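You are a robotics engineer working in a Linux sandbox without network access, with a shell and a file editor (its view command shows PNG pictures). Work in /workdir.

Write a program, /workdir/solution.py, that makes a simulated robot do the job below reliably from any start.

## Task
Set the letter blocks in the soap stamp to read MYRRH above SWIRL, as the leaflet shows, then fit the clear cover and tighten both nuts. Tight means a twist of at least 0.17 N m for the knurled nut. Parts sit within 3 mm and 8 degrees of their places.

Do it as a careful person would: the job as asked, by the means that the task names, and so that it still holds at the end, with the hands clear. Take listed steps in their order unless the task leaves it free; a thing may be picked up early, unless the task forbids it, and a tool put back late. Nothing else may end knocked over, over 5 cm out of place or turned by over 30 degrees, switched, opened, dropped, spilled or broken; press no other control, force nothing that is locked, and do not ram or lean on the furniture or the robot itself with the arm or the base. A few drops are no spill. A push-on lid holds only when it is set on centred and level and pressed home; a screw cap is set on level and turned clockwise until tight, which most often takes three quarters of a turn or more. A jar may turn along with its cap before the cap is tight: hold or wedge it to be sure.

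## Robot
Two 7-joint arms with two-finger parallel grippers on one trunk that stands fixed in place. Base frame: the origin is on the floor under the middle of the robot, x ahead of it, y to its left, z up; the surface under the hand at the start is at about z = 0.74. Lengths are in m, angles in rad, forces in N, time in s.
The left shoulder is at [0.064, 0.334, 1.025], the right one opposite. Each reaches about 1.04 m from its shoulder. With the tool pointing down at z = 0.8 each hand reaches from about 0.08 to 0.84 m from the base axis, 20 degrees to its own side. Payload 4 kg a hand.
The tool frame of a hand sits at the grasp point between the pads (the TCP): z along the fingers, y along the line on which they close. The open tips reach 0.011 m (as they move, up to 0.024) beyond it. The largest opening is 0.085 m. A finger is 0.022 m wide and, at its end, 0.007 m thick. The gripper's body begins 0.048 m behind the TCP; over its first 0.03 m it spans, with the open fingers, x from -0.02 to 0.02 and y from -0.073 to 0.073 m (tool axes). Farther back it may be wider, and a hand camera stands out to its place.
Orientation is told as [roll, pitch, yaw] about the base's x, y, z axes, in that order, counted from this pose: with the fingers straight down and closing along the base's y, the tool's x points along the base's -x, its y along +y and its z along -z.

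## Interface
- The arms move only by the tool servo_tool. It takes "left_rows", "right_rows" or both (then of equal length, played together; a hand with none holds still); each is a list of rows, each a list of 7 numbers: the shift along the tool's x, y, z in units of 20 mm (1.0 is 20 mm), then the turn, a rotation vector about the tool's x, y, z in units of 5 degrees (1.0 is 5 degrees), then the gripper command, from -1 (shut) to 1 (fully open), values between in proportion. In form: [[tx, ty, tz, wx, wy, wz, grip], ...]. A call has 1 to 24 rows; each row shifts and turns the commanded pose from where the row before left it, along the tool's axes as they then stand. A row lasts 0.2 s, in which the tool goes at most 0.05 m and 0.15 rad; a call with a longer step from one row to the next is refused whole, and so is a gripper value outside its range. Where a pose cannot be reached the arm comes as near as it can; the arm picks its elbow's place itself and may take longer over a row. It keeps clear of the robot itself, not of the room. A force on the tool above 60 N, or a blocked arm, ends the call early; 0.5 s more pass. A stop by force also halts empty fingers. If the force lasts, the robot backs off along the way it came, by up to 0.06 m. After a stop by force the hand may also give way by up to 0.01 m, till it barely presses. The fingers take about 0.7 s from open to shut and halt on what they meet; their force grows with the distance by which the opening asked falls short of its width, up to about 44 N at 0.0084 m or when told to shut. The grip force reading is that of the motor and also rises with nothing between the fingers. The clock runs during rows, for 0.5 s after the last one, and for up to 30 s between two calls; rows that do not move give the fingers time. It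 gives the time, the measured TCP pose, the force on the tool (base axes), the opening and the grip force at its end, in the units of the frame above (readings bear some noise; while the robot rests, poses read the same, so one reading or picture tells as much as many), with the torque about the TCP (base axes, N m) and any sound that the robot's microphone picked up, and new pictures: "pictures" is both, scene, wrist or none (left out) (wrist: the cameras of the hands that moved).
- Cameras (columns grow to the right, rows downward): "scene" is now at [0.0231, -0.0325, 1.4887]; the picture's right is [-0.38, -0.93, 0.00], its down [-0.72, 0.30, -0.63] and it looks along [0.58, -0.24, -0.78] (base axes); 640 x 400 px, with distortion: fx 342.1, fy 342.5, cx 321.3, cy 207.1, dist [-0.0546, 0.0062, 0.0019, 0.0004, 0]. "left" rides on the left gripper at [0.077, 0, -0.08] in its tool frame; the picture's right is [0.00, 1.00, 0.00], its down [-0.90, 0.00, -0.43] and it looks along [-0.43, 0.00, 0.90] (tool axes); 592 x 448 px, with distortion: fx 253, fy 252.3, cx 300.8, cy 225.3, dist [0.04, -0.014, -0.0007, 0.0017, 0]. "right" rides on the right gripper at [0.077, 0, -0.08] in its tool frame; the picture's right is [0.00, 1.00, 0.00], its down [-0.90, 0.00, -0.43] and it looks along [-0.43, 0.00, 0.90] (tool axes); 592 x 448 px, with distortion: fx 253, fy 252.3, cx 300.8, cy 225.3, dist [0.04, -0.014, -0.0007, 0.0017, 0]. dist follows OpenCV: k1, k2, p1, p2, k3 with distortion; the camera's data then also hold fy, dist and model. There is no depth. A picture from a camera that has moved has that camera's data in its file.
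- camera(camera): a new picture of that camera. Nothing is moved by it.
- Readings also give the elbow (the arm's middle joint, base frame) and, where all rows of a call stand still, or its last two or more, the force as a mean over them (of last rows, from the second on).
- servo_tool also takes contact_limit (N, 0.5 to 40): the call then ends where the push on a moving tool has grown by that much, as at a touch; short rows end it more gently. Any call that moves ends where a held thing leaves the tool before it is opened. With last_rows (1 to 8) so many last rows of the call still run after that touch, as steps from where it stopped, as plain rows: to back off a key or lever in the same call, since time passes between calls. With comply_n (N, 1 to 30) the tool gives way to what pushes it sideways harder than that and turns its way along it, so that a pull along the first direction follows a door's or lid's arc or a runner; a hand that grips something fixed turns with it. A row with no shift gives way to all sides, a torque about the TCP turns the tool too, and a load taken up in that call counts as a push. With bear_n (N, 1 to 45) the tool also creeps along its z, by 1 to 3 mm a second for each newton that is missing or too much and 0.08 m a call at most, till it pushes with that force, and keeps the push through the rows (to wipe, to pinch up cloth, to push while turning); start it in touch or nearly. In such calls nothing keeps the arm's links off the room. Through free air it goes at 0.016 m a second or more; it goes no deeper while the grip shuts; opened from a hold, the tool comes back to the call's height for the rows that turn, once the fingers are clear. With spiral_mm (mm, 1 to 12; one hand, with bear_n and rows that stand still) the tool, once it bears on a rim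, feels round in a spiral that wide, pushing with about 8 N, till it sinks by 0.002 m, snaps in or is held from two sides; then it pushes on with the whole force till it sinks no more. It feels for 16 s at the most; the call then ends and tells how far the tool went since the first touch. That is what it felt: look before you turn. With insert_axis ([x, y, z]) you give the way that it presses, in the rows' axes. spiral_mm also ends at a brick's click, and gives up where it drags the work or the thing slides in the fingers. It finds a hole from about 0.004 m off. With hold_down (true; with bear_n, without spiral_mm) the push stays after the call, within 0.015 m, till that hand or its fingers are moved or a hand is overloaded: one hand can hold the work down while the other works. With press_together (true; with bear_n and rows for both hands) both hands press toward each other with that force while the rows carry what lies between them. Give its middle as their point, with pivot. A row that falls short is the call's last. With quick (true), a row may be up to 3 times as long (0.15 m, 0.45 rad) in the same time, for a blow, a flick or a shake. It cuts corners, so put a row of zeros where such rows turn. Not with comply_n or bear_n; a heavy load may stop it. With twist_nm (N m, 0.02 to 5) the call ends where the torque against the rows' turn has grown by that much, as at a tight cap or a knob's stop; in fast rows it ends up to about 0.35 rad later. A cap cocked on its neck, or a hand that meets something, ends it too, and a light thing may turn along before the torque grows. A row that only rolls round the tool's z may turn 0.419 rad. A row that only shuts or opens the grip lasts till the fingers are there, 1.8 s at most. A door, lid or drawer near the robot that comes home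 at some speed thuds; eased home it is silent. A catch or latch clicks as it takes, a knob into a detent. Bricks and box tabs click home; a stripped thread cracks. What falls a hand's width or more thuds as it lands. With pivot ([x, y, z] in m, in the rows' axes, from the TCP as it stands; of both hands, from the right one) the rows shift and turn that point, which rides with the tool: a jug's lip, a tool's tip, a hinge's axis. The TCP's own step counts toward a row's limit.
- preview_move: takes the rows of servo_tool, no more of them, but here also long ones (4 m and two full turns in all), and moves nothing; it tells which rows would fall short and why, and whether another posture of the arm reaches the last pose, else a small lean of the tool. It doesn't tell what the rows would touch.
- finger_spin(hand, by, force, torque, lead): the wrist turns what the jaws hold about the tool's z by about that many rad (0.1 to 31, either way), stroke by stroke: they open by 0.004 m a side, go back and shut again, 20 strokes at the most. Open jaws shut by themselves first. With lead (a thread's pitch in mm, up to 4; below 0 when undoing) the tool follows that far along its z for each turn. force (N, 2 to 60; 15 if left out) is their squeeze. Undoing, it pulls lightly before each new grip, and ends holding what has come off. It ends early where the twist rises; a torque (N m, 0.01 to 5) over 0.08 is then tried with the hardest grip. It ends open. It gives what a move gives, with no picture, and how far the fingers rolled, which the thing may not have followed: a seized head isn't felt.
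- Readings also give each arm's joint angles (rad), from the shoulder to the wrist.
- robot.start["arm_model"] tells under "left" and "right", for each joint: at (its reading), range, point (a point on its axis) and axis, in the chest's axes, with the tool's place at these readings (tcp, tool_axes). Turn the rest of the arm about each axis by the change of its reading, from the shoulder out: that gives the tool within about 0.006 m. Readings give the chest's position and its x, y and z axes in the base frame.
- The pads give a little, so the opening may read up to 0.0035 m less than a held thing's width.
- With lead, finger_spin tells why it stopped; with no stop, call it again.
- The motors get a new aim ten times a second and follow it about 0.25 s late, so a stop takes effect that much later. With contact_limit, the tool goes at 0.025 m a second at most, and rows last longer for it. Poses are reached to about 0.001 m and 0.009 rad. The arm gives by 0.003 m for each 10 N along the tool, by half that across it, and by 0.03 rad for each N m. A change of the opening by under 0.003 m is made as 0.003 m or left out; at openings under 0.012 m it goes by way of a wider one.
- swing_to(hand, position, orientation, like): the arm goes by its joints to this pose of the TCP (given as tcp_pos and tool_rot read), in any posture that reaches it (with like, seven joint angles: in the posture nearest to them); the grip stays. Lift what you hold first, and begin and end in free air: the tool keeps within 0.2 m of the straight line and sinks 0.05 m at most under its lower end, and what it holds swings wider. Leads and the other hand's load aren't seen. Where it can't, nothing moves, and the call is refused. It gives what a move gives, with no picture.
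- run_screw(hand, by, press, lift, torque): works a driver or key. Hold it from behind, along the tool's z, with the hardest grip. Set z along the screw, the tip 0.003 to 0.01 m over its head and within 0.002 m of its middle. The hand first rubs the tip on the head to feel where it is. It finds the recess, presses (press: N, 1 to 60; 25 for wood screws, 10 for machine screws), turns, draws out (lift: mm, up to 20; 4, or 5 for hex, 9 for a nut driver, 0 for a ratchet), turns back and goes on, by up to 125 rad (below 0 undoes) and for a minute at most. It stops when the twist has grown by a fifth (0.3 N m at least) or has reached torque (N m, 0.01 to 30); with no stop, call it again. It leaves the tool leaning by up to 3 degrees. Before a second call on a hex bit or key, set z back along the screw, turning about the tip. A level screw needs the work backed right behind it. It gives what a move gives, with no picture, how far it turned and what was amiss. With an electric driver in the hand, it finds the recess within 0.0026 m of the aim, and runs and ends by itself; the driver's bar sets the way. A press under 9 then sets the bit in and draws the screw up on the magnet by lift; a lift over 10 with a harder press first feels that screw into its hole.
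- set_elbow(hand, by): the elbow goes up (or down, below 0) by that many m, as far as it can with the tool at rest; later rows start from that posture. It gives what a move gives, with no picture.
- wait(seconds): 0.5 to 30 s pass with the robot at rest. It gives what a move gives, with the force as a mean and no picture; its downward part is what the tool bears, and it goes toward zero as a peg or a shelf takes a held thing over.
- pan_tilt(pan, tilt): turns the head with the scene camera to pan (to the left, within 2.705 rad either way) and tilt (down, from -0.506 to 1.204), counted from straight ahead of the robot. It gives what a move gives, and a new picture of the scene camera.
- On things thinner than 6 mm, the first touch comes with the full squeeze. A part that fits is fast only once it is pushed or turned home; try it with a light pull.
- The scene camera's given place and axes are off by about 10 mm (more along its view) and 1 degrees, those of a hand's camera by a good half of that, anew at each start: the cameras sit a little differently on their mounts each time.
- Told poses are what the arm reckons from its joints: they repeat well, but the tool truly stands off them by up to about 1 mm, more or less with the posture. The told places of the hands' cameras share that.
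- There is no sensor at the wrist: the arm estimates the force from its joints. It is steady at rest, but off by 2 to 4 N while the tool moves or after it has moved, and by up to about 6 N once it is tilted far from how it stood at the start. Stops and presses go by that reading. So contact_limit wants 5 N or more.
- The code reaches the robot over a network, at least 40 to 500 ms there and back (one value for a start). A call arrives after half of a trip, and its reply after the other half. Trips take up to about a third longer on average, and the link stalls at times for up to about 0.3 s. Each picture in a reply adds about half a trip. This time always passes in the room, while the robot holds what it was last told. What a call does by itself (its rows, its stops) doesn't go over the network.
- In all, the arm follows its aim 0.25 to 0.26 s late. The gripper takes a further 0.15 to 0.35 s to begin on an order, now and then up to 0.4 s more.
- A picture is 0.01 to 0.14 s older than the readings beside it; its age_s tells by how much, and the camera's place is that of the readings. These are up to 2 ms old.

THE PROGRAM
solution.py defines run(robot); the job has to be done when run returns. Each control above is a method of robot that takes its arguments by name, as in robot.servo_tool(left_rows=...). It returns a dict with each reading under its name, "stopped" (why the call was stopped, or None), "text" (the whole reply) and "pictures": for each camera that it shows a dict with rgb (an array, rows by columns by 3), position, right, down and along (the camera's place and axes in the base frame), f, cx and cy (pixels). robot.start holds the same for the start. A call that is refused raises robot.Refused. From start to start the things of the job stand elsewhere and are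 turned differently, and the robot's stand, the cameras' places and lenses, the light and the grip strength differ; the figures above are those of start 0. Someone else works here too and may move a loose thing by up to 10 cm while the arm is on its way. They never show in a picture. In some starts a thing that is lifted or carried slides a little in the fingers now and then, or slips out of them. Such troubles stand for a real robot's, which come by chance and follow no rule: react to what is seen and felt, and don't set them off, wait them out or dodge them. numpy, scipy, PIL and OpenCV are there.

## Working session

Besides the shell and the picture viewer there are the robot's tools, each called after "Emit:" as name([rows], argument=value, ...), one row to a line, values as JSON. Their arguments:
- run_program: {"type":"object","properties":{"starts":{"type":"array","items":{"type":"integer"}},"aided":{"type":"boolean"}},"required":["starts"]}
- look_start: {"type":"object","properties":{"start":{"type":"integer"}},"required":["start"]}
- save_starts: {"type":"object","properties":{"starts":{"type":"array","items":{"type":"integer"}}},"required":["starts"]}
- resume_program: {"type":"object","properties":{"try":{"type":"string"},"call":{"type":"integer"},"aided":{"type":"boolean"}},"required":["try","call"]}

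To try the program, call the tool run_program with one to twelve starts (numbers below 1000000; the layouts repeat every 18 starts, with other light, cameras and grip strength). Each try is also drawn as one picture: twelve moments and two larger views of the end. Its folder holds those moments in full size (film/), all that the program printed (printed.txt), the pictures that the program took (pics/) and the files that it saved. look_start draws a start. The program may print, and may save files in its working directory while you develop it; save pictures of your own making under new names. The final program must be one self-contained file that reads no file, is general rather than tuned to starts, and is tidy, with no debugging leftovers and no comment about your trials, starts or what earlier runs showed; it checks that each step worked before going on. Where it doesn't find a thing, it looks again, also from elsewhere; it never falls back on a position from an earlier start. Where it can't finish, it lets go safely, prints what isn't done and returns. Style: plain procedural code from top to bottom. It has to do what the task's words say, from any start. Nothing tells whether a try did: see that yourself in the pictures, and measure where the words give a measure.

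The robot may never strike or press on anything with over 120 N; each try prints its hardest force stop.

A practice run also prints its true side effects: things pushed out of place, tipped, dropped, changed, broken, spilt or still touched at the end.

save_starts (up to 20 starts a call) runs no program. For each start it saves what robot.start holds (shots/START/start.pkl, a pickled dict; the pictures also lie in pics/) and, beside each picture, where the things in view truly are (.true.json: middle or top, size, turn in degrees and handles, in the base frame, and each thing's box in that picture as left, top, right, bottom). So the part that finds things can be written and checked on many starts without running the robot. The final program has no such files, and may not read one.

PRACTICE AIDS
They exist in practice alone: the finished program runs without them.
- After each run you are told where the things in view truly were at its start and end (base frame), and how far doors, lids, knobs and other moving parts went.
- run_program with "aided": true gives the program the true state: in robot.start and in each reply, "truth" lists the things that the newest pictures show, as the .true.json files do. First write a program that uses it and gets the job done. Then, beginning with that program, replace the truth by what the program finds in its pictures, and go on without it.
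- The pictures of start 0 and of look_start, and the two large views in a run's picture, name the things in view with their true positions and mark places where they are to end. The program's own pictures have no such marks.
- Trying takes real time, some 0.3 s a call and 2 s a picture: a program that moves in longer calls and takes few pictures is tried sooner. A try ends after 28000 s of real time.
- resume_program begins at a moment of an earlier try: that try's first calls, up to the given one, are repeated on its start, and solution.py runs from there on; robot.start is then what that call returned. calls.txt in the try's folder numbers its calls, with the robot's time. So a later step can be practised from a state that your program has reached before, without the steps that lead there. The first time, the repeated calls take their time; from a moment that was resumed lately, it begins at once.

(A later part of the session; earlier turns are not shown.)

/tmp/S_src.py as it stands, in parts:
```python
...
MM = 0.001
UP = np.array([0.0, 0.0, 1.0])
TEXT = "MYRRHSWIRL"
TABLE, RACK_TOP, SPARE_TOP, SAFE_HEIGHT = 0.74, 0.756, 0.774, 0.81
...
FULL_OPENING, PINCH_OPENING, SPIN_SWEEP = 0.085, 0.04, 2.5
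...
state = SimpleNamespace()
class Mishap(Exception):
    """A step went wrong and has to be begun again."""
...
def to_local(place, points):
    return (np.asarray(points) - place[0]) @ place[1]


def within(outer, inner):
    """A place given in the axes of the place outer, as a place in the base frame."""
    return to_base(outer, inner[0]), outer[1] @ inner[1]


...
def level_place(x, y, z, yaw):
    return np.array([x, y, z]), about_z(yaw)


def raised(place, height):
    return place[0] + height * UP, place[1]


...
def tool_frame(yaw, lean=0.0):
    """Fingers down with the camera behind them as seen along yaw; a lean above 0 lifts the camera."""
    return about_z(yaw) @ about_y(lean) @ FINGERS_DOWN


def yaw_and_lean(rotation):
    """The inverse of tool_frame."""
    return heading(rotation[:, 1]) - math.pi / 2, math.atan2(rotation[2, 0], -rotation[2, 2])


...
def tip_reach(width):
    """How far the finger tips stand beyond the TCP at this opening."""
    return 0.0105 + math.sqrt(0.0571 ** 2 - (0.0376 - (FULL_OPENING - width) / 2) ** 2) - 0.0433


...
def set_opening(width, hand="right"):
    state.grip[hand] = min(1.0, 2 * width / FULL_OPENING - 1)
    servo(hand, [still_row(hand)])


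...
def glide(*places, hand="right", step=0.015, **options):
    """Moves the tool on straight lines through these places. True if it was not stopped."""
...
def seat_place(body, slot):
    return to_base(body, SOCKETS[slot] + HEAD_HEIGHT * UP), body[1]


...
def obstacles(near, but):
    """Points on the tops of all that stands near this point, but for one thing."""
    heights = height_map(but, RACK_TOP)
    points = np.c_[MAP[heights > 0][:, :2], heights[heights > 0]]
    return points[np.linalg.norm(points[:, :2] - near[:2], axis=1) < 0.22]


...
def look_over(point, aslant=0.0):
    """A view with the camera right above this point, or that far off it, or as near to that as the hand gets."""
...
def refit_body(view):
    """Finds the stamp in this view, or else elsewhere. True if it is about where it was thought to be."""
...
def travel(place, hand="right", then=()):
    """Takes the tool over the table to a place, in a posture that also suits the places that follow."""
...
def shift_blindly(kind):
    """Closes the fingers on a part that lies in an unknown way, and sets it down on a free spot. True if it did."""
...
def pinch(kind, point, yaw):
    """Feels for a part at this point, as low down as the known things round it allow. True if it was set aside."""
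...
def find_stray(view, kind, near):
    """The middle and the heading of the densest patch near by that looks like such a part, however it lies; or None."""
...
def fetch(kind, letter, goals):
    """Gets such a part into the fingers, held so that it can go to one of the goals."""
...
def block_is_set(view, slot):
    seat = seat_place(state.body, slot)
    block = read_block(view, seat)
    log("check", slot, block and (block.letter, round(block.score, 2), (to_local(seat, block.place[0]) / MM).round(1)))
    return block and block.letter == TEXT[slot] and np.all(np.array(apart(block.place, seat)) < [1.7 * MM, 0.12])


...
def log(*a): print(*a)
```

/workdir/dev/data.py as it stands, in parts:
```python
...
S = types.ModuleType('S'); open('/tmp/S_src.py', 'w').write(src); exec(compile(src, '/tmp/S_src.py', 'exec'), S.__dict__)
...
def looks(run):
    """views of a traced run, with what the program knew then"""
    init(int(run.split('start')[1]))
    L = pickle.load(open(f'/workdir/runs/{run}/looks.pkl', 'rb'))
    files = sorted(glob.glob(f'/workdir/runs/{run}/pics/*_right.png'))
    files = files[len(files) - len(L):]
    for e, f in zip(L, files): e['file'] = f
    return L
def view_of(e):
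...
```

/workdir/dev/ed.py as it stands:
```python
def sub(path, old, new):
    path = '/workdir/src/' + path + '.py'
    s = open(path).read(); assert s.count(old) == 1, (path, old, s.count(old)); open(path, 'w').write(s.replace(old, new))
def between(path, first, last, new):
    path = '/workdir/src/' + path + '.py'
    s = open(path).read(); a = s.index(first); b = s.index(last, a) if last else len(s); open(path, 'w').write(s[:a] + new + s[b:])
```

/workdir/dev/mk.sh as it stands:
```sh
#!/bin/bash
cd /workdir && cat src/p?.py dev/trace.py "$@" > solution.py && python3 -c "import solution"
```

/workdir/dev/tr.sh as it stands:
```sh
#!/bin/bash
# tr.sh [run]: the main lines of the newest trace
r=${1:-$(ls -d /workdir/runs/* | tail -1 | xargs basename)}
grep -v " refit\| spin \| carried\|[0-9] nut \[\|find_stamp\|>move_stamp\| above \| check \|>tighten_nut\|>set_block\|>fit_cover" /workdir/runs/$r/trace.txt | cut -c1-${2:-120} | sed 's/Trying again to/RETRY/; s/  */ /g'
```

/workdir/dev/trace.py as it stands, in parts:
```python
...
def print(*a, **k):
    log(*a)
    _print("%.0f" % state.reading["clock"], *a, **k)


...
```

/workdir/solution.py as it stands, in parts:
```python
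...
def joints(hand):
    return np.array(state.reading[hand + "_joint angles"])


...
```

View /tmp/v.png

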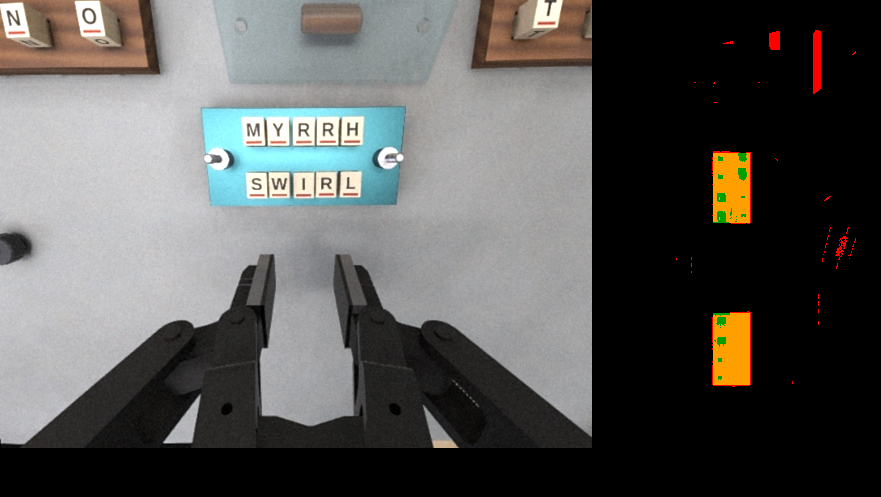

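```bash
cd /workdir/dev; python3 - <<'E'
from ed import sub, between
between('p6','def pinch(kind, point, yaw):','# ---------------------------------------------------------------- getting hold','''def pinch(kind, point, yaw):
    """Feels for a part at this point, as low down as the known things round it allow. True if it was set aside."""
    state.misses += 1
    points, choices = obstacles(point, None), []
    turns = np.radians([0, 180] if kind == "cover" else [0, 180, 90, 270, 45, 135, 225, 315])
    shifts = np.array([0, 3, -3, 6, -6, 9, -9]) * MM
    for width, turn, shift in itertools.product([0.04, 0.03] if kind == "block" else [0.04], turns, shifts):
        spot = within(level_place(*point[:2], 0, yaw + turn), level_place(shift, 0, 0, 0))
        gaps = (np.abs(to_local(spot, points)[:, :2]) - [0.011, width / 2 + 0.008]).max(1)
        floors = [points[gaps < margin * MM, 2].max(initial=TABLE) for margin in (0.5, 2, 4)]
        tool = spot[0] + (floors[0] + 2.5 * MM + tip_reach(0.0)) * UP, tool_frame(yaw + turn)
        choices.append((floors, width, tool))
    for _, width, tool in sorted(choices, key=lambda choice: choice[0]):
        if travel(raised(tool, 0.08), then=[tool]):
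            set_opening(width)
            log("pinch", tool[0].round(4), np.degrees(yaw_and_lean(tool[1])[0]).round(), width)
            if not glide(tool, step=0.005, contact_limit=6):
                glide(raised(state.aim["right"], 3 * MM))
            return shift_blindly(kind)
    return False


''')
sub('p1','FULL_OPENING, PINCH_OPENING, SPIN_SWEEP = 0.085, 0.04, 2.5','FULL_OPENING, SPIN_SWEEP = 0.085, 2.5')
between('p7','def proofread(view, slots):','    fetch("block", TEXT[slot]','''def check_socket(slot, aslant):
    """Takes a new look at a socket, from above or from that far off. True if its block sits in it."""
    view = look_over(seat_place(state.body, slot)[0], aslant)
    refit_body(view)
    return block_is_set(view, slot)


def proofread(view, slots):
    """Strikes off a slot whose block shows neither in this view nor in one from straight above."""
    for slot in [slot for slot in slots if not block_is_set(view, slot)]:
        if not check_socket(slot, 0.0):
            state.filled.remove(slot)
            state.lost_at = seat_place(state.body, slot)[0]
            raise Mishap(f"the block {TEXT[slot]} does not sit in its socket")


def set_block(slot):
    def goals_on(body):
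        return [seat_place(body, slot)]

    # A block that was lost over its socket may have dropped right into it.
    if state.lost_at is not None and check_socket(slot, 0.05) and check_socket(slot, -0.05):
        state.filled.append(slot)
        return
''')
E
cat > t36.py <<'E'
from data import *
for run,t0 in (('036_start5',566),('036_start7',362),('035_start9',347),('035_start4',314),('035_start6',582)):
    e=[e for e in looks(run) if e['clock']>t0 and 'look_over' in e['who']][0]
    v=view_of(e); S.state.racks[:]=0; S.log=lambda *a: a[0]=='pinch' and print(*a)
    p,yaw=S.find_stray(v,'block',v['position'])
    S.travel=lambda *a,**k: True; S.set_opening=lambda *a: 0; S.glide=lambda pl,**k: print(run,(S.to_local(e['body'],pl[0])*1e3).round(1), (S.to_local(e['body'],p)*1e3).round(1)) or 1; S.shift_blindly=lambda k: 1
    S.pinch('block',p,yaw)
E
python3 t36.py; cd ..; for k in 0 1 2 4 6 9; do echo == $k; dev/tr.sh 036_start$k 130 | grep -v "take block . upright\|down \[\|errors\|things\|calibrate\| left \|RETRY.*slipped"; done
```

```text
pinch [ 0.6158 -0.4132  0.7846] -205.0 0.03
036_start5 [  6.4 -18.2  26.6] [  0.4 -17.9  16. ]
pinch [ 0.556  -0.4473  0.7846] 90.0 0.04
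036_start7 [36.  19.7 26.6] [33.  19.5 16. ]
pinch [ 0.3558 -0.0997  0.7846] -115.0 0.03
035_start9 [ -9.8 -17.5  26.6] [-15.8 -17.4  16. ]
pinch [ 0.5559 -0.4168  0.7846] 90.0 0.04
035_start4 [ 8.9 17.8 26.6] [-0.1 17.8 16. ]
pinch [ 0.5027 -0.2906  0.7846] 45.0 0.03
035_start6 [ 38.9 -32.7  26.6] [ 32.5 -26.4  16. ]
== 0
 161.2 FORCED DROP block [ 0.482 -0.287 0.837] rel [-8. 25. 67.]
 175.1 >rescue ('block', array([ 0.492, -0.283, 0.867]))
 178.2 stray [ 0.582 -0.35 0.774] 0.77
 182.0 stray [ 0.59 -0.353 0.774] 0.61
 192.4 pinch [ 0.5897 -0.3533 0.7726] 70.0
 198.7 pinched [ 0.5892 -0.3536 0.7724] 0.0149
 201.3 >put_down block
 217.9 >raise_up block face [ 0.5452 -0.3598 0.749 ] 90 s0.95
 220.8 >take block face [ 0.5451 -0.3597 0.749 ] 90 s0.95 turn 1.57 lean 0.00 room 0.013
 231.8 >put_down block
 244.7 >raise_up block face [ 0.4851 -0.4396 0.749 ] 90 s0.96
 247.7 >take block face [ 0.4851 -0.4397 0.749 ] 90 s0.93 turn 0.00 lean 0.87 room 0.014
 267.1 >put_down block
 267.1 STOPPED stopped in row 14 (right hand): the arm was blocked (upper arm on something outside); the commanded pose is now th
 267.1 ELBOW [0.2729, -0.5351, 1.324] glide carry [0.4848, -0.4343, 0.8049]
 271.6 high carry
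 528.2 FORCED DROP block [ 0.647 -0.381 0.803] rel [-189. 59. 33.]
 546.2 >raise_up block face [ 0.6518 -0.4122 0.749 ] -27 s0.98
 550.3 >take block side [ 0.6523 -0.4124 0.7475] -27 s0.98 turn 4.71 lean 0.00 room 0.009
 563.3 >put_down block
 590.6 >raise_up block face [ 0.4848 -0.4401 0.749 ] 90 s0.97
 593.5 >take block side [ 0.4847 -0.4399 0.7475] 90 s0.97 turn 0.00 lean 0.87 room 0.014
 612.9 >put_down block
 612.9 STOPPED stopped in row 14 (right hand): the arm was blocked (upper arm on something outside); the commanded pose is now th
 612.9 ELBOW [0.2737, -0.5362, 1.3231] glide carry [0.4848, -0.4347, 0.807]
 617.5 high carry
 792.4 >take cover upright [ 0.6168 -0.3024 0.746 ] -90 s0.84 turn 0.00 lean 0.00 room 0.021
 823.8 cover 0.92 [ 0. -0.6 0. ] 0.0
 823.8 >take body upright [ 0.4871 -0.2623 0.758 ] 159 s1.00 turn 3.14 lean 0.00 room 0.032
 835.1 >put_down body
 852.3 >take nut upright [ 0.4762 -0.355 0.756 ] 0 s1.08 turn 3.67 lean 0.00 room 0.029
 1121.6 >take body upright [ 0.3852 -0.2203 0.758 ] 90 s1.00 turn 0.00 lean 0.00 room 0.097
 1132.7 >put_down body
 1150.9 >take nut upright [ 0.7374 -0.1259 0.756 ] 0 s0.95 turn 5.76 lean 0.00 room 0.016
== 1
 115.6 spiral [0.3 0.1 0.7]
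 139.3 >put_down block
 238.8 FORCED DROP block [ 0.534 -0.305 0.803] rel [65. 60. 32.]
 262.9 >put_down block
 311.9 >put_down block
 371.5 >put_down block
 464.5 >put_down block
 504.4 spiral [ 0.4 -0.4 0.6]
 570.2 >put_down block
 601.1 FORCED DROP block [ 0.514 -0.333 0.803] rel [95. 32. 32.]
 643.1 >take cover upright [ 0.705 -0.2754 0.746 ] 178 s0.93 turn 0.00 lean 0.00 room 0.064
 672.6 cover 0.89 [0.8 0.5 0. ] 0.02
 672.6 >take nut upright [ 0.7324 -0.4016 0.756 ] 0 s1.06 turn 1.57 lean 0.00 room 0.024
 688.5 FORCED DROP nut [ 0.552 -0.34 0.784] rel [104. 73. 14.]
 708.3 >raise_up nut rim [ 0.5594 -0.3243 0.7523] 45 s0.98
 711.9 >take nut rim [ 0.5593 -0.3248 0.7523] 45 s1.00 turn 3.14 lean 0.00 room 0.010
 722.4 >put_down nut
 738.1 >raise_up nut rim [ 0.5647 -0.3387 0.7523] -90 s1.00
 740.5 >take nut rim [ 0.565 -0.3389 0.7523] -90 s1.00 turn 0.00 lean 0.87 room 0.012
 757.2 >put_down nut
 774.4 >take nut upright [ 0.564 -0.3611 0.756 ] 0 s1.03 turn 3.14 lean 0.00 room 0.029
 823.6 spiral [-0.8 1. 0.4]
 1052.5 >take body upright [ 0.4687 -0.243 0.758 ] -84 s1.00 turn 3.14 lean 0.00 room 0.067
 1063.5 >put_down body
 1069.0 FORCED DROP body [ 0.406 -0.221 0.783] rel [-28. -61. 20.]
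 1083.1 >take body upright [ 0.3972 -0.2187 0.758 ] 72 s1.00 turn 3.14 lean 0.00 room 0.127
 1095.6 >put_down body
 1109.2 >take nut upright [ 0.5141 -0.6107 0.756 ] 0 s0.97 turn 3.67 lean 0.00 room 0.069
 1132.5 FORCED DROP nut [ 0.386 -0.278 0.842] rel [-57. -0. 71.]
 1155.9 >raise_up nut cone [ 0.4616 -0.257 0.7527] 9 s1.00
 1159.1 >take nut cone [ 0.4612 -0.2575 0.7527] 9 s1.00 turn 3.14 lean 0.00 room 0.018
 1169.1 >put_down nut
 1180.2 >raise_up nut cone [ 0.4859 -0.2594 0.7527] 62 s1.00
 1182.7 >take nut cone [ 0.4857 -0.2594 0.7527] 62 s1.00 turn 0.00 lean 0.87 room 0.020
 1200.8 >put_down nut
 1217.4 >take nut upright [ 0.4864 -0.2362 0.756 ] 0 s1.06 turn 3.14 lean 0.00 room 0.050
 1256.5 spiral [-2.2 -2.2 0.9]
== 2
 103.1 FORCED DROP block [ 0.445 -0.333 0.811] rel [-75. 57. 41.]
 159.0 RETRY set Y in socket 2: the fingers did not close on the part as they should.
 189.8 FORCED DROP block [ 0.488 -0.416 0.801] rel [12. 82. 30.]
 239.0 FORCED DROP block [ 0.452 -0.331 0.812] rel [-77. 55. 41.]
 366.6 >put_down block
 417.9 high carry
 504.0 ELBOW [0.187, -0.5401, 1.3669] glide carry [0.3708, -0.4754, 0.8112]
 509.4 ELBOW [0.1919, -0.5391, 1.3648] glide carry [0.3977, -0.4562, 0.8325]
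 511.0 ELBOW [0.21, -0.5441, 1.355] glide lower_home [0.3974, -0.4559, 0.809]
 512.8 ELBOW [0.2251, -0.5469, 1.3458] glide lower_home [0.3977, -0.4562, 0.7895]
 515.8 ELBOW [0.2251, -0.5469, 1.3458] set_opening release [0.3976, -0.4562, 0.7894]
 516.8 ELBOW [0.1902, -0.537, 1.3682] glide rise [0.3973, -0.456, 0.8357]
 518.2 ELBOW [0.1791, -0.532, 1.374] glide set_block [0.3975, -0.4558, 0.8515]
 526.5 >take cover upright [ 0.6324 -0.3803 0.746 ] 91 s0.91 turn 0.00 lean 0.00 room 0.083
 551.8 cover 0.89 [-0.9 -0.2 0. ] 0.02
 551.8 >take body upright [ 0.4084 -0.417 0.758 ] -79 s1.00 turn 3.14 lean 0.00 room 0.055
 560.3 >put_down body
 574.8 >take nut upright [ 0.4925 -0.332 0.756 ] 0 s1.05 turn 3.67 lean 0.00 room 0.033
 592.6 FORCED DROP nut [ 0.385 -0.279 0.841] rel [59. 0. 70.]
 619.0 >rescue ('nut', array([ 0.385, -0.279, 0.872]))
 625.2 stray [ 0.384 -0.281 0.774] 0.84
 626.8 stray [ 0.385 -0.28 0.774] 0.83
 638.8 pinch [ 0.3851 -0.2796 0.8216] 90.0
 644.1 pinched [ 0.3852 -0.2796 0.8219] 0.0249
 646.3 >put_down nut
 659.2 >take nut upright [ 0.3853 -0.3396 0.756 ] 0 s1.08 turn 2.09 lean 0.00 room 0.010
 912.8 >take body upright [ 0.384 -0.2208 0.758 ] -89 s1.00 turn 3.14 lean 0.00 room 0.094
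 922.2 >put_down body
 927.5 FORCED DROP body [ 0.385 -0.221 0.788] rel [ 0. 0. 24.]
 947.5 >take nut upright [ 0.4084 -0.6502 0.756 ] 0 s1.10 turn 3.14 lean 0.00 room 0.091
 966.2 FORCED DROP nut [ 0.37 -0.354 0.786] rel [-132. -16. 16.]
 983.5 >take nut upright [ 0.3689 -0.3423 0.756 ] 0 s1.02 turn 4.19 lean 0.00 room 0.019
 1013.4 FORCED JAM
 1072.1 >unscrew 
 1072.1 STOPPED it has come off its thread and is still held [0.3707, -0.2773, 0.8245]
 1129.0 RETRY tighten nut 2: the nut did not come tight on the cover.
 1136.3 >put_down nut
 1156.6 >take nut upright [ 0.3852 -0.3402 0.756 ] 0 s1.04 turn 4.19 lean 0.00 room 0.016
== 4
 70.6 >raise_up block face [ 0.5279 -0.7224 0.749 ] -145 s0.96
 89.2 >take block face [ 0.5272 -0.7221 0.749 ] -146 s0.97 turn 0.00 lean 0.00 room 0.008
 101.1 >put_down block
 120.4 >raise_up block face [ 0.3854 -0.5592 0.749 ] 90 s0.96
 122.0 >take block face [ 0.3852 -0.5592 0.749 ] 89 s0.96 turn 0.00 lean 0.87 room 0.016
 135.8 >put_down block
 135.8 high carry
 211.4 >rescue ('block', array([ 0.454, -0.432, 0.768]))
 216.9 >raise_up block face [ 0.486 -0.4283 0.749 ] 5 s0.91
 218.8 >take block face [ 0.4864 -0.4287 0.749 ] 5 s0.93 turn 3.14 lean 0.00 room 0.009
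 227.2 >put_down block
 242.6 >raise_up block face [ 0.4452 -0.4206 0.749 ] 90 s0.93
 244.2 >take block face [ 0.445 -0.4206 0.749 ] 90 s0.93 turn 0.00 lean 0.87 room 0.012
 260.9 >put_down block
 260.9 ELBOW [0.2322, -0.6259, 1.2701] glide carry [0.4452, -0.4172, 0.8007]
 268.6 ELBOW [0.2411, -0.633, 1.2539] set_opening release [0.445, -0.4171, 0.7773]
 270.3 ELBOW [0.2201, -0.609, 1.2959] glide rise [0.4443, -0.4169, 0.8373]
 310.9 >put_down block
 371.6 spiral [ 0.7 -1.5 0.8]
 512.0 >take cover upright [ 0.6471 -0.4034 0.746 ] -91 s0.86 turn 3.14 lean 0.00 room 0.043
 537.9 >take cover upright [ 0.6424 -0.4022 0.746 ] -92 s0.91 turn 3.14 lean 0.00 room 0.039
 562.2 cover 0.84 [ 0.1 -0.1 0. ] 0.03
 562.2 >take body upright [ 0.5384 -0.4057 0.758 ] -89 s1.00 turn 3.14 lean 0.00 room 0.076
 570.5 >put_down body
 586.0 >take nut upright [ 0.6339 -0.0547 0.756 ] 0 s0.96 turn 3.67 lean 0.00 room 0.026
 604.0 FORCED DROP nut [ 0.45 -0.193 0.805] rel [-27. 65. 35.]
 620.7 >take nut upright [ 0.449 -0.1982 0.756 ] 0 s1.09 turn 3.14 lean 0.00 room 0.016
 877.5 >take body upright [ 0.3847 -0.2198 0.758 ] -89 s1.00 turn 3.14 lean 0.00 room 0.095
 886.7 >put_down body
 903.1 >take nut upright [ 0.6901 -0.7092 0.756 ] 0 s0.98 turn 3.67 lean 0.20 room 0.031
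 915.9 >put_down nut
 932.6 >take nut upright [ 0.4853 -0.5597 0.756 ] 0 s1.04 turn 2.62 lean 0.00 room 0.020
== 6
 107.0 FORCED DROP block [ 0.553 -0.216 0.857] rel [-33. 17. 86.]
 119.5 >rescue ('block', array([ 0.554, -0.216, 0.887]))
 122.7 stray [ 0.556 -0.233 0.774] 0.69
 125.4 stray [ 0.556 -0.233 0.774] 0.68
 134.6 pinch [ 0.5559 -0.2328 0.7846] 90.0
 139.9 pinched [ 0.5557 -0.2326 0.7843] 0.0182
 142.2 >put_down block
 161.5 >raise_up block side [ 0.5051 -0.147 0.7475] -90 s0.97
 164.6 >take block side [ 0.5052 -0.1466 0.7475] -90 s0.97 turn 4.71 lean 0.00 room 0.008
 174.2 >put_down block
 196.3 >raise_up block side [ 0.4454 -0.1801 0.7475] 89 s0.97
 198.6 >take block face [ 0.4453 -0.1801 0.749 ] 88 s0.97 turn 0.00 lean 0.87 room 0.015
 216.8 RETRY set M in socket 1: the fingers did not close on the part as they should.
 232.7 >raise_up block face [ 0.3769 -0.141 0.749 ] 77 s0.98
 236.4 >take block side [ 0.3757 -0.1418 0.7475] 76 s0.98 turn 0.00 lean 0.87 room 0.014
 253.7 >put_down block
 323.1 FORCED DROP block [ 0.565 -0.259 0.81 ] rel [ 5. 30. 39.]
 338.0 >rescue ('block', array([ 0.554, -0.238, 0.855]))
 340.5 stray [ 0.551 -0.269 0.774] 0.7
 343.4 stray [ 0.552 -0.269 0.774] 0.67
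 353.3 pinch [ 0.5517 -0.2691 0.7846] 75.0
 358.8 pinched [ 0.5515 -0.2693 0.7846] 0.0179
 361.1 >put_down block
 377.0 >raise_up block side [ 0.4665 -0.3431 0.7475] -60 s0.98
 379.2 >take block side [ 0.4668 -0.3433 0.7475] -59 s0.98 turn 4.71 lean 0.00 room 0.022
 388.8 >put_down block
 410.8 >raise_up block side [ 0.4641 -0.3397 0.7475] 119 s0.98
 412.9 >take block side [ 0.4641 -0.3397 0.7475] 119 s0.98 turn 0.00 lean 0.87 room 0.015
 430.5 >put_down block
 521.1 spiral [-1.4 3.9 0.7]
 628.1 FORCED DROP block [ 0.47 -0.278 0.812] rel [ 29. -64. 41.]
 654.6 >put_down block
 771.7 >raise_up block face [ 0.5011 -0.3389 0.749 ] -5 s0.93
 775.0 >take block face [ 0.5028 -0.3388 0.749 ] -9 s0.98 turn 4.71 lean 0.00 room 0.010
 787.1 >put_down block
 810.4 >raise_up block face [ 0.4637 -0.3602 0.749 ] 120 s0.97
 812.8 >take block face [ 0.4635 -0.3603 0.749 ] 119 s0.97 turn 0.00 lean 0.87 room 0.017
 829.0 >put_down block
 829.0 high carry
 933.5 >take cover upright [ 0.6848 -0.3024 0.746 ] -91 s0.92 turn 0.00 lean 0.00 room 0.047
 949.3 FORCED DROP cover [ 0.605 -0.301 0.828] rel [58. 70. 41.]
 962.7 >rescue ('cover', array([ 0.572, -0.281, 0.88 ]))
 969.3 >take cover upright [ 0.6076 -0.2968 0.746 ] -88 s0.93 turn 0.00 lean 0.00 room 0.013
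 995.9 cover 0.92 [-0.6 -0.8 0. ] 0.01
 995.9 >take body upright [ 0.535 -0.2461 0.758 ] -91 s1.00 turn 0.00 lean 0.00 room 0.038
 1005.3 >put_down body
 1019.1 >take nut upright [ 0.433 -0.2828 0.756 ] 0 s1.10 turn 4.19 lean 0.00 room 0.014
 1038.8 FORCED DROP nut [ 0.386 -0.223 0.84 ] rel [62. 1. 69.]
 1055.5 >rescue ('nut', array([ 0.385, -0.219, 0.87 ]))
 1059.3 stray [ 0.386 -0.27 0.774] 0.74
 1066.8 >raise_up nut rim [ 0.3888 -0.2791 0.7523] 96 s0.92
 1072.8 >take nut rim [ 0.3886 -0.2784 0.7523] 96 s0.84 turn 3.14 lean 0.00 room 0.010
 1085.6 >put_down nut
 1106.0 >raise_up nut rim [ 0.4462 -0.2794 0.7523] -59 s0.96
 1108.1 >take nut rim [ 0.446 -0.2793 0.7523] -59 s0.95 turn 0.00 lean 0.87 room 0.015
 1119.9 >put_down nut
 1137.0 >take nut upright [ 0.3906 -0.3024 0.756 ] 0 s1.01 turn 3.14 lean 0.00 room 0.016
 1395.6 >take body upright [ 0.3853 -0.1596 0.758 ] -90 s1.00 turn 3.14 lean 0.00 room 0.098
 1405.4 >put_down body
 1422.1 >take nut upright [ 0.4621 -0.3031 0.756 ] 0 s1.08 turn 3.67 lean 0.00 room 0.008
== 9
 129.4 FORCED DROP block [ 0.397 -0.121 0.833] rel [-10. 29. 62.]
 139.0 >rescue ('block', array([ 0.389, -0.11 , 0.863]))
 140.7 stray [ 0.37 -0.103 0.774] 0.5
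 142.8 stray [ 0.38 -0.105 0.774] 0.11
 142.8 >rescue ('block', array([ 0.37 , -0.103, 0.774]))
 144.9 stray [ 0.37 -0.103 0.774] 0.57
 146.8 stray [ 0.37 -0.103 0.774] 0.57
 156.7 pinch [ 0.3702 -0.1031 0.7846] 0.0
 162.1 pinched [ 0.3704 -0.1036 0.7844] 0.0147
 164.3 >put_down block
 181.8 >raise_up block face [ 0.4413 -0.1406 0.749 ] -178 s0.88
 184.0 >take block face [ 0.4415 -0.1405 0.749 ] -178 s0.91 turn 0.00 lean 0.00 room 0.025
 193.1 >put_down block
 206.3 >raise_up block face [ 0.4655 -0.1401 0.749 ] -90 s0.91
 208.6 >take block face [ 0.4654 -0.1402 0.749 ] -90 s0.90 turn 0.00 lean 0.87 room 0.011
 225.0 >put_down block
 287.4 RETRY set R in socket 3: the fingers did not close on the part as they should.
 423.9 FORCED DROP block [ 0.497 -0.511 0.805] rel [314. 280. 34.]
 537.8 FORCED DROP block [ 0.398 -0.182 0.833] rel [46. 53. 62.]
 548.5 >raise_up block face [ 0.4313 -0.1969 0.749 ] -28 s0.92
 551.1 >take block face [ 0.4318 -0.1971 0.749 ] -26 s0.90 turn 0.00 lean 0.87 room 0.005
 567.1 >put_down block
 622.3 spiral [1.1 4.3 0.8]
 634.7 >take cover upright [ 0.3916 -0.4114 0.746 ] -105 s0.93 turn 0.00 lean 0.00 room 0.094
 661.9 cover 0.91 [-0.3 0.5 0. ] 0.01
 661.9 >take body upright [ 0.3711 -0.1109 0.758 ] -115 s1.00 turn 0.00 lean 0.00 room 0.071
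 670.5 >put_down body
 672.4 FORCED DROP body [ 0.37 -0.167 0.79 ] rel [50. 23. 26.]
 691.6 >take nut upright [ 0.4695 -0.2192 0.756 ] 0 s1.10 turn 3.14 lean 0.00 room 0.047
 706.7 FORCED DROP nut [ 0.368 -0.238 0.843] rel [58. -0. 73.]
 737.5 >raise_up nut rim [ 0.4577 -0.2173 0.7523] 0 s0.99
 741.1 >take nut rim [ 0.4579 -0.2167 0.7523] 0 s0.99 turn 3.14 lean 0.00 room 0.033
 750.0 >put_down nut
 761.6 >raise_up nut rim [ 0.4679 -0.2188 0.7523] -59 s0.99
 763.5 >take nut rim [ 0.4676 -0.219 0.7523] -59 s0.99 turn 0.00 lean 0.87 room 0.024
 779.6 >put_down nut
 797.0 >take nut upright [ 0.4846 -0.2407 0.756 ] 0 s1.09 turn 3.14 lean 0.00 room 0.062
 827.8 FORCED JAM
 886.9 >unscrew 
 946.4 STOPPED it has come off its thread and is still held [0.3681, -0.2381, 0.8248]
 956.6 RETRY tighten nut 1: the nut did not come tight on the cover.
 964.4 >put_down nut
 1003.6 >take nut upright [ 0.3854 -0.2998 0.756 ] 0 s1.10 turn 4.19 lean 0.00 room 0.013
 1041.6 spiral [-1.7 -1.4 0.8]
 1268.1 >take body upright [ 0.3726 -0.1796 0.758 ] -93 s1.00 turn 3.14 lean 0.00 room 0.110
 1277.0 >put_down body
 1293.2 >take nut upright [ 0.5878 -0.2203 0.756 ] 0 s0.86 turn 3.67 lean 0.00 room 0.041
 1310.7 FORCED DROP nut [ 0.412 -0.3 0.839] rel [-80. -27. 68.]
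 1337.0 >rescue ('nut', array([ 0.392, -0.284, 0.873]))
 1343.7 stray [ 0.4 -0.294 0.774] 0.8
 1346.1 stray [ 0.399 -0.292 0.774] 0.78
 1362.1 pinch [ 0.4074 -0.2925 0.8076] 0.0
 1367.1 pinched [ 0.4074 -0.2925 0.8072] 0.0248
 1369.3 >put_down nut
 1392.1 >take nut upright [ 0.4025 -0.3362 0.756 ] 0 s1.05 turn 2.09 lean 0.00 room 0.014
```

```bash
cd /workdir/dev; cat >> trace.py <<'E'


_glide = glide
_ways = []


def glide(*places, hand="right", **k):
    before, start = joints(hand), state.aim[hand]
    ok = _glide(*places, hand=hand, **k)
    if len(places) > 2:
        _ways.append((before, [start, *places], joints(hand), state.reading["right_elbow"], ok))
        _pickle.dump(_ways, open("ways.pkl", "wb"))
    return ok
E
cat > /tmp/cfg.py <<'E'

SEED = 6
JAM = 0.0
DROPS = {"block": (1, 0.3, (0.2, 1.05)), "cover": (1, 0.5, (0.1, 0.9)), "nut": (1, 0.5, (0.1, 0.9)), "body": (1, 0.1, (0.2, 0.9))}
E
cd ..; dev/mk.sh /tmp/cfg.py dev/drop.py; python3 -c "import ast;ast.parse(open('solution.py').read())"
```

```text
(no output)
```

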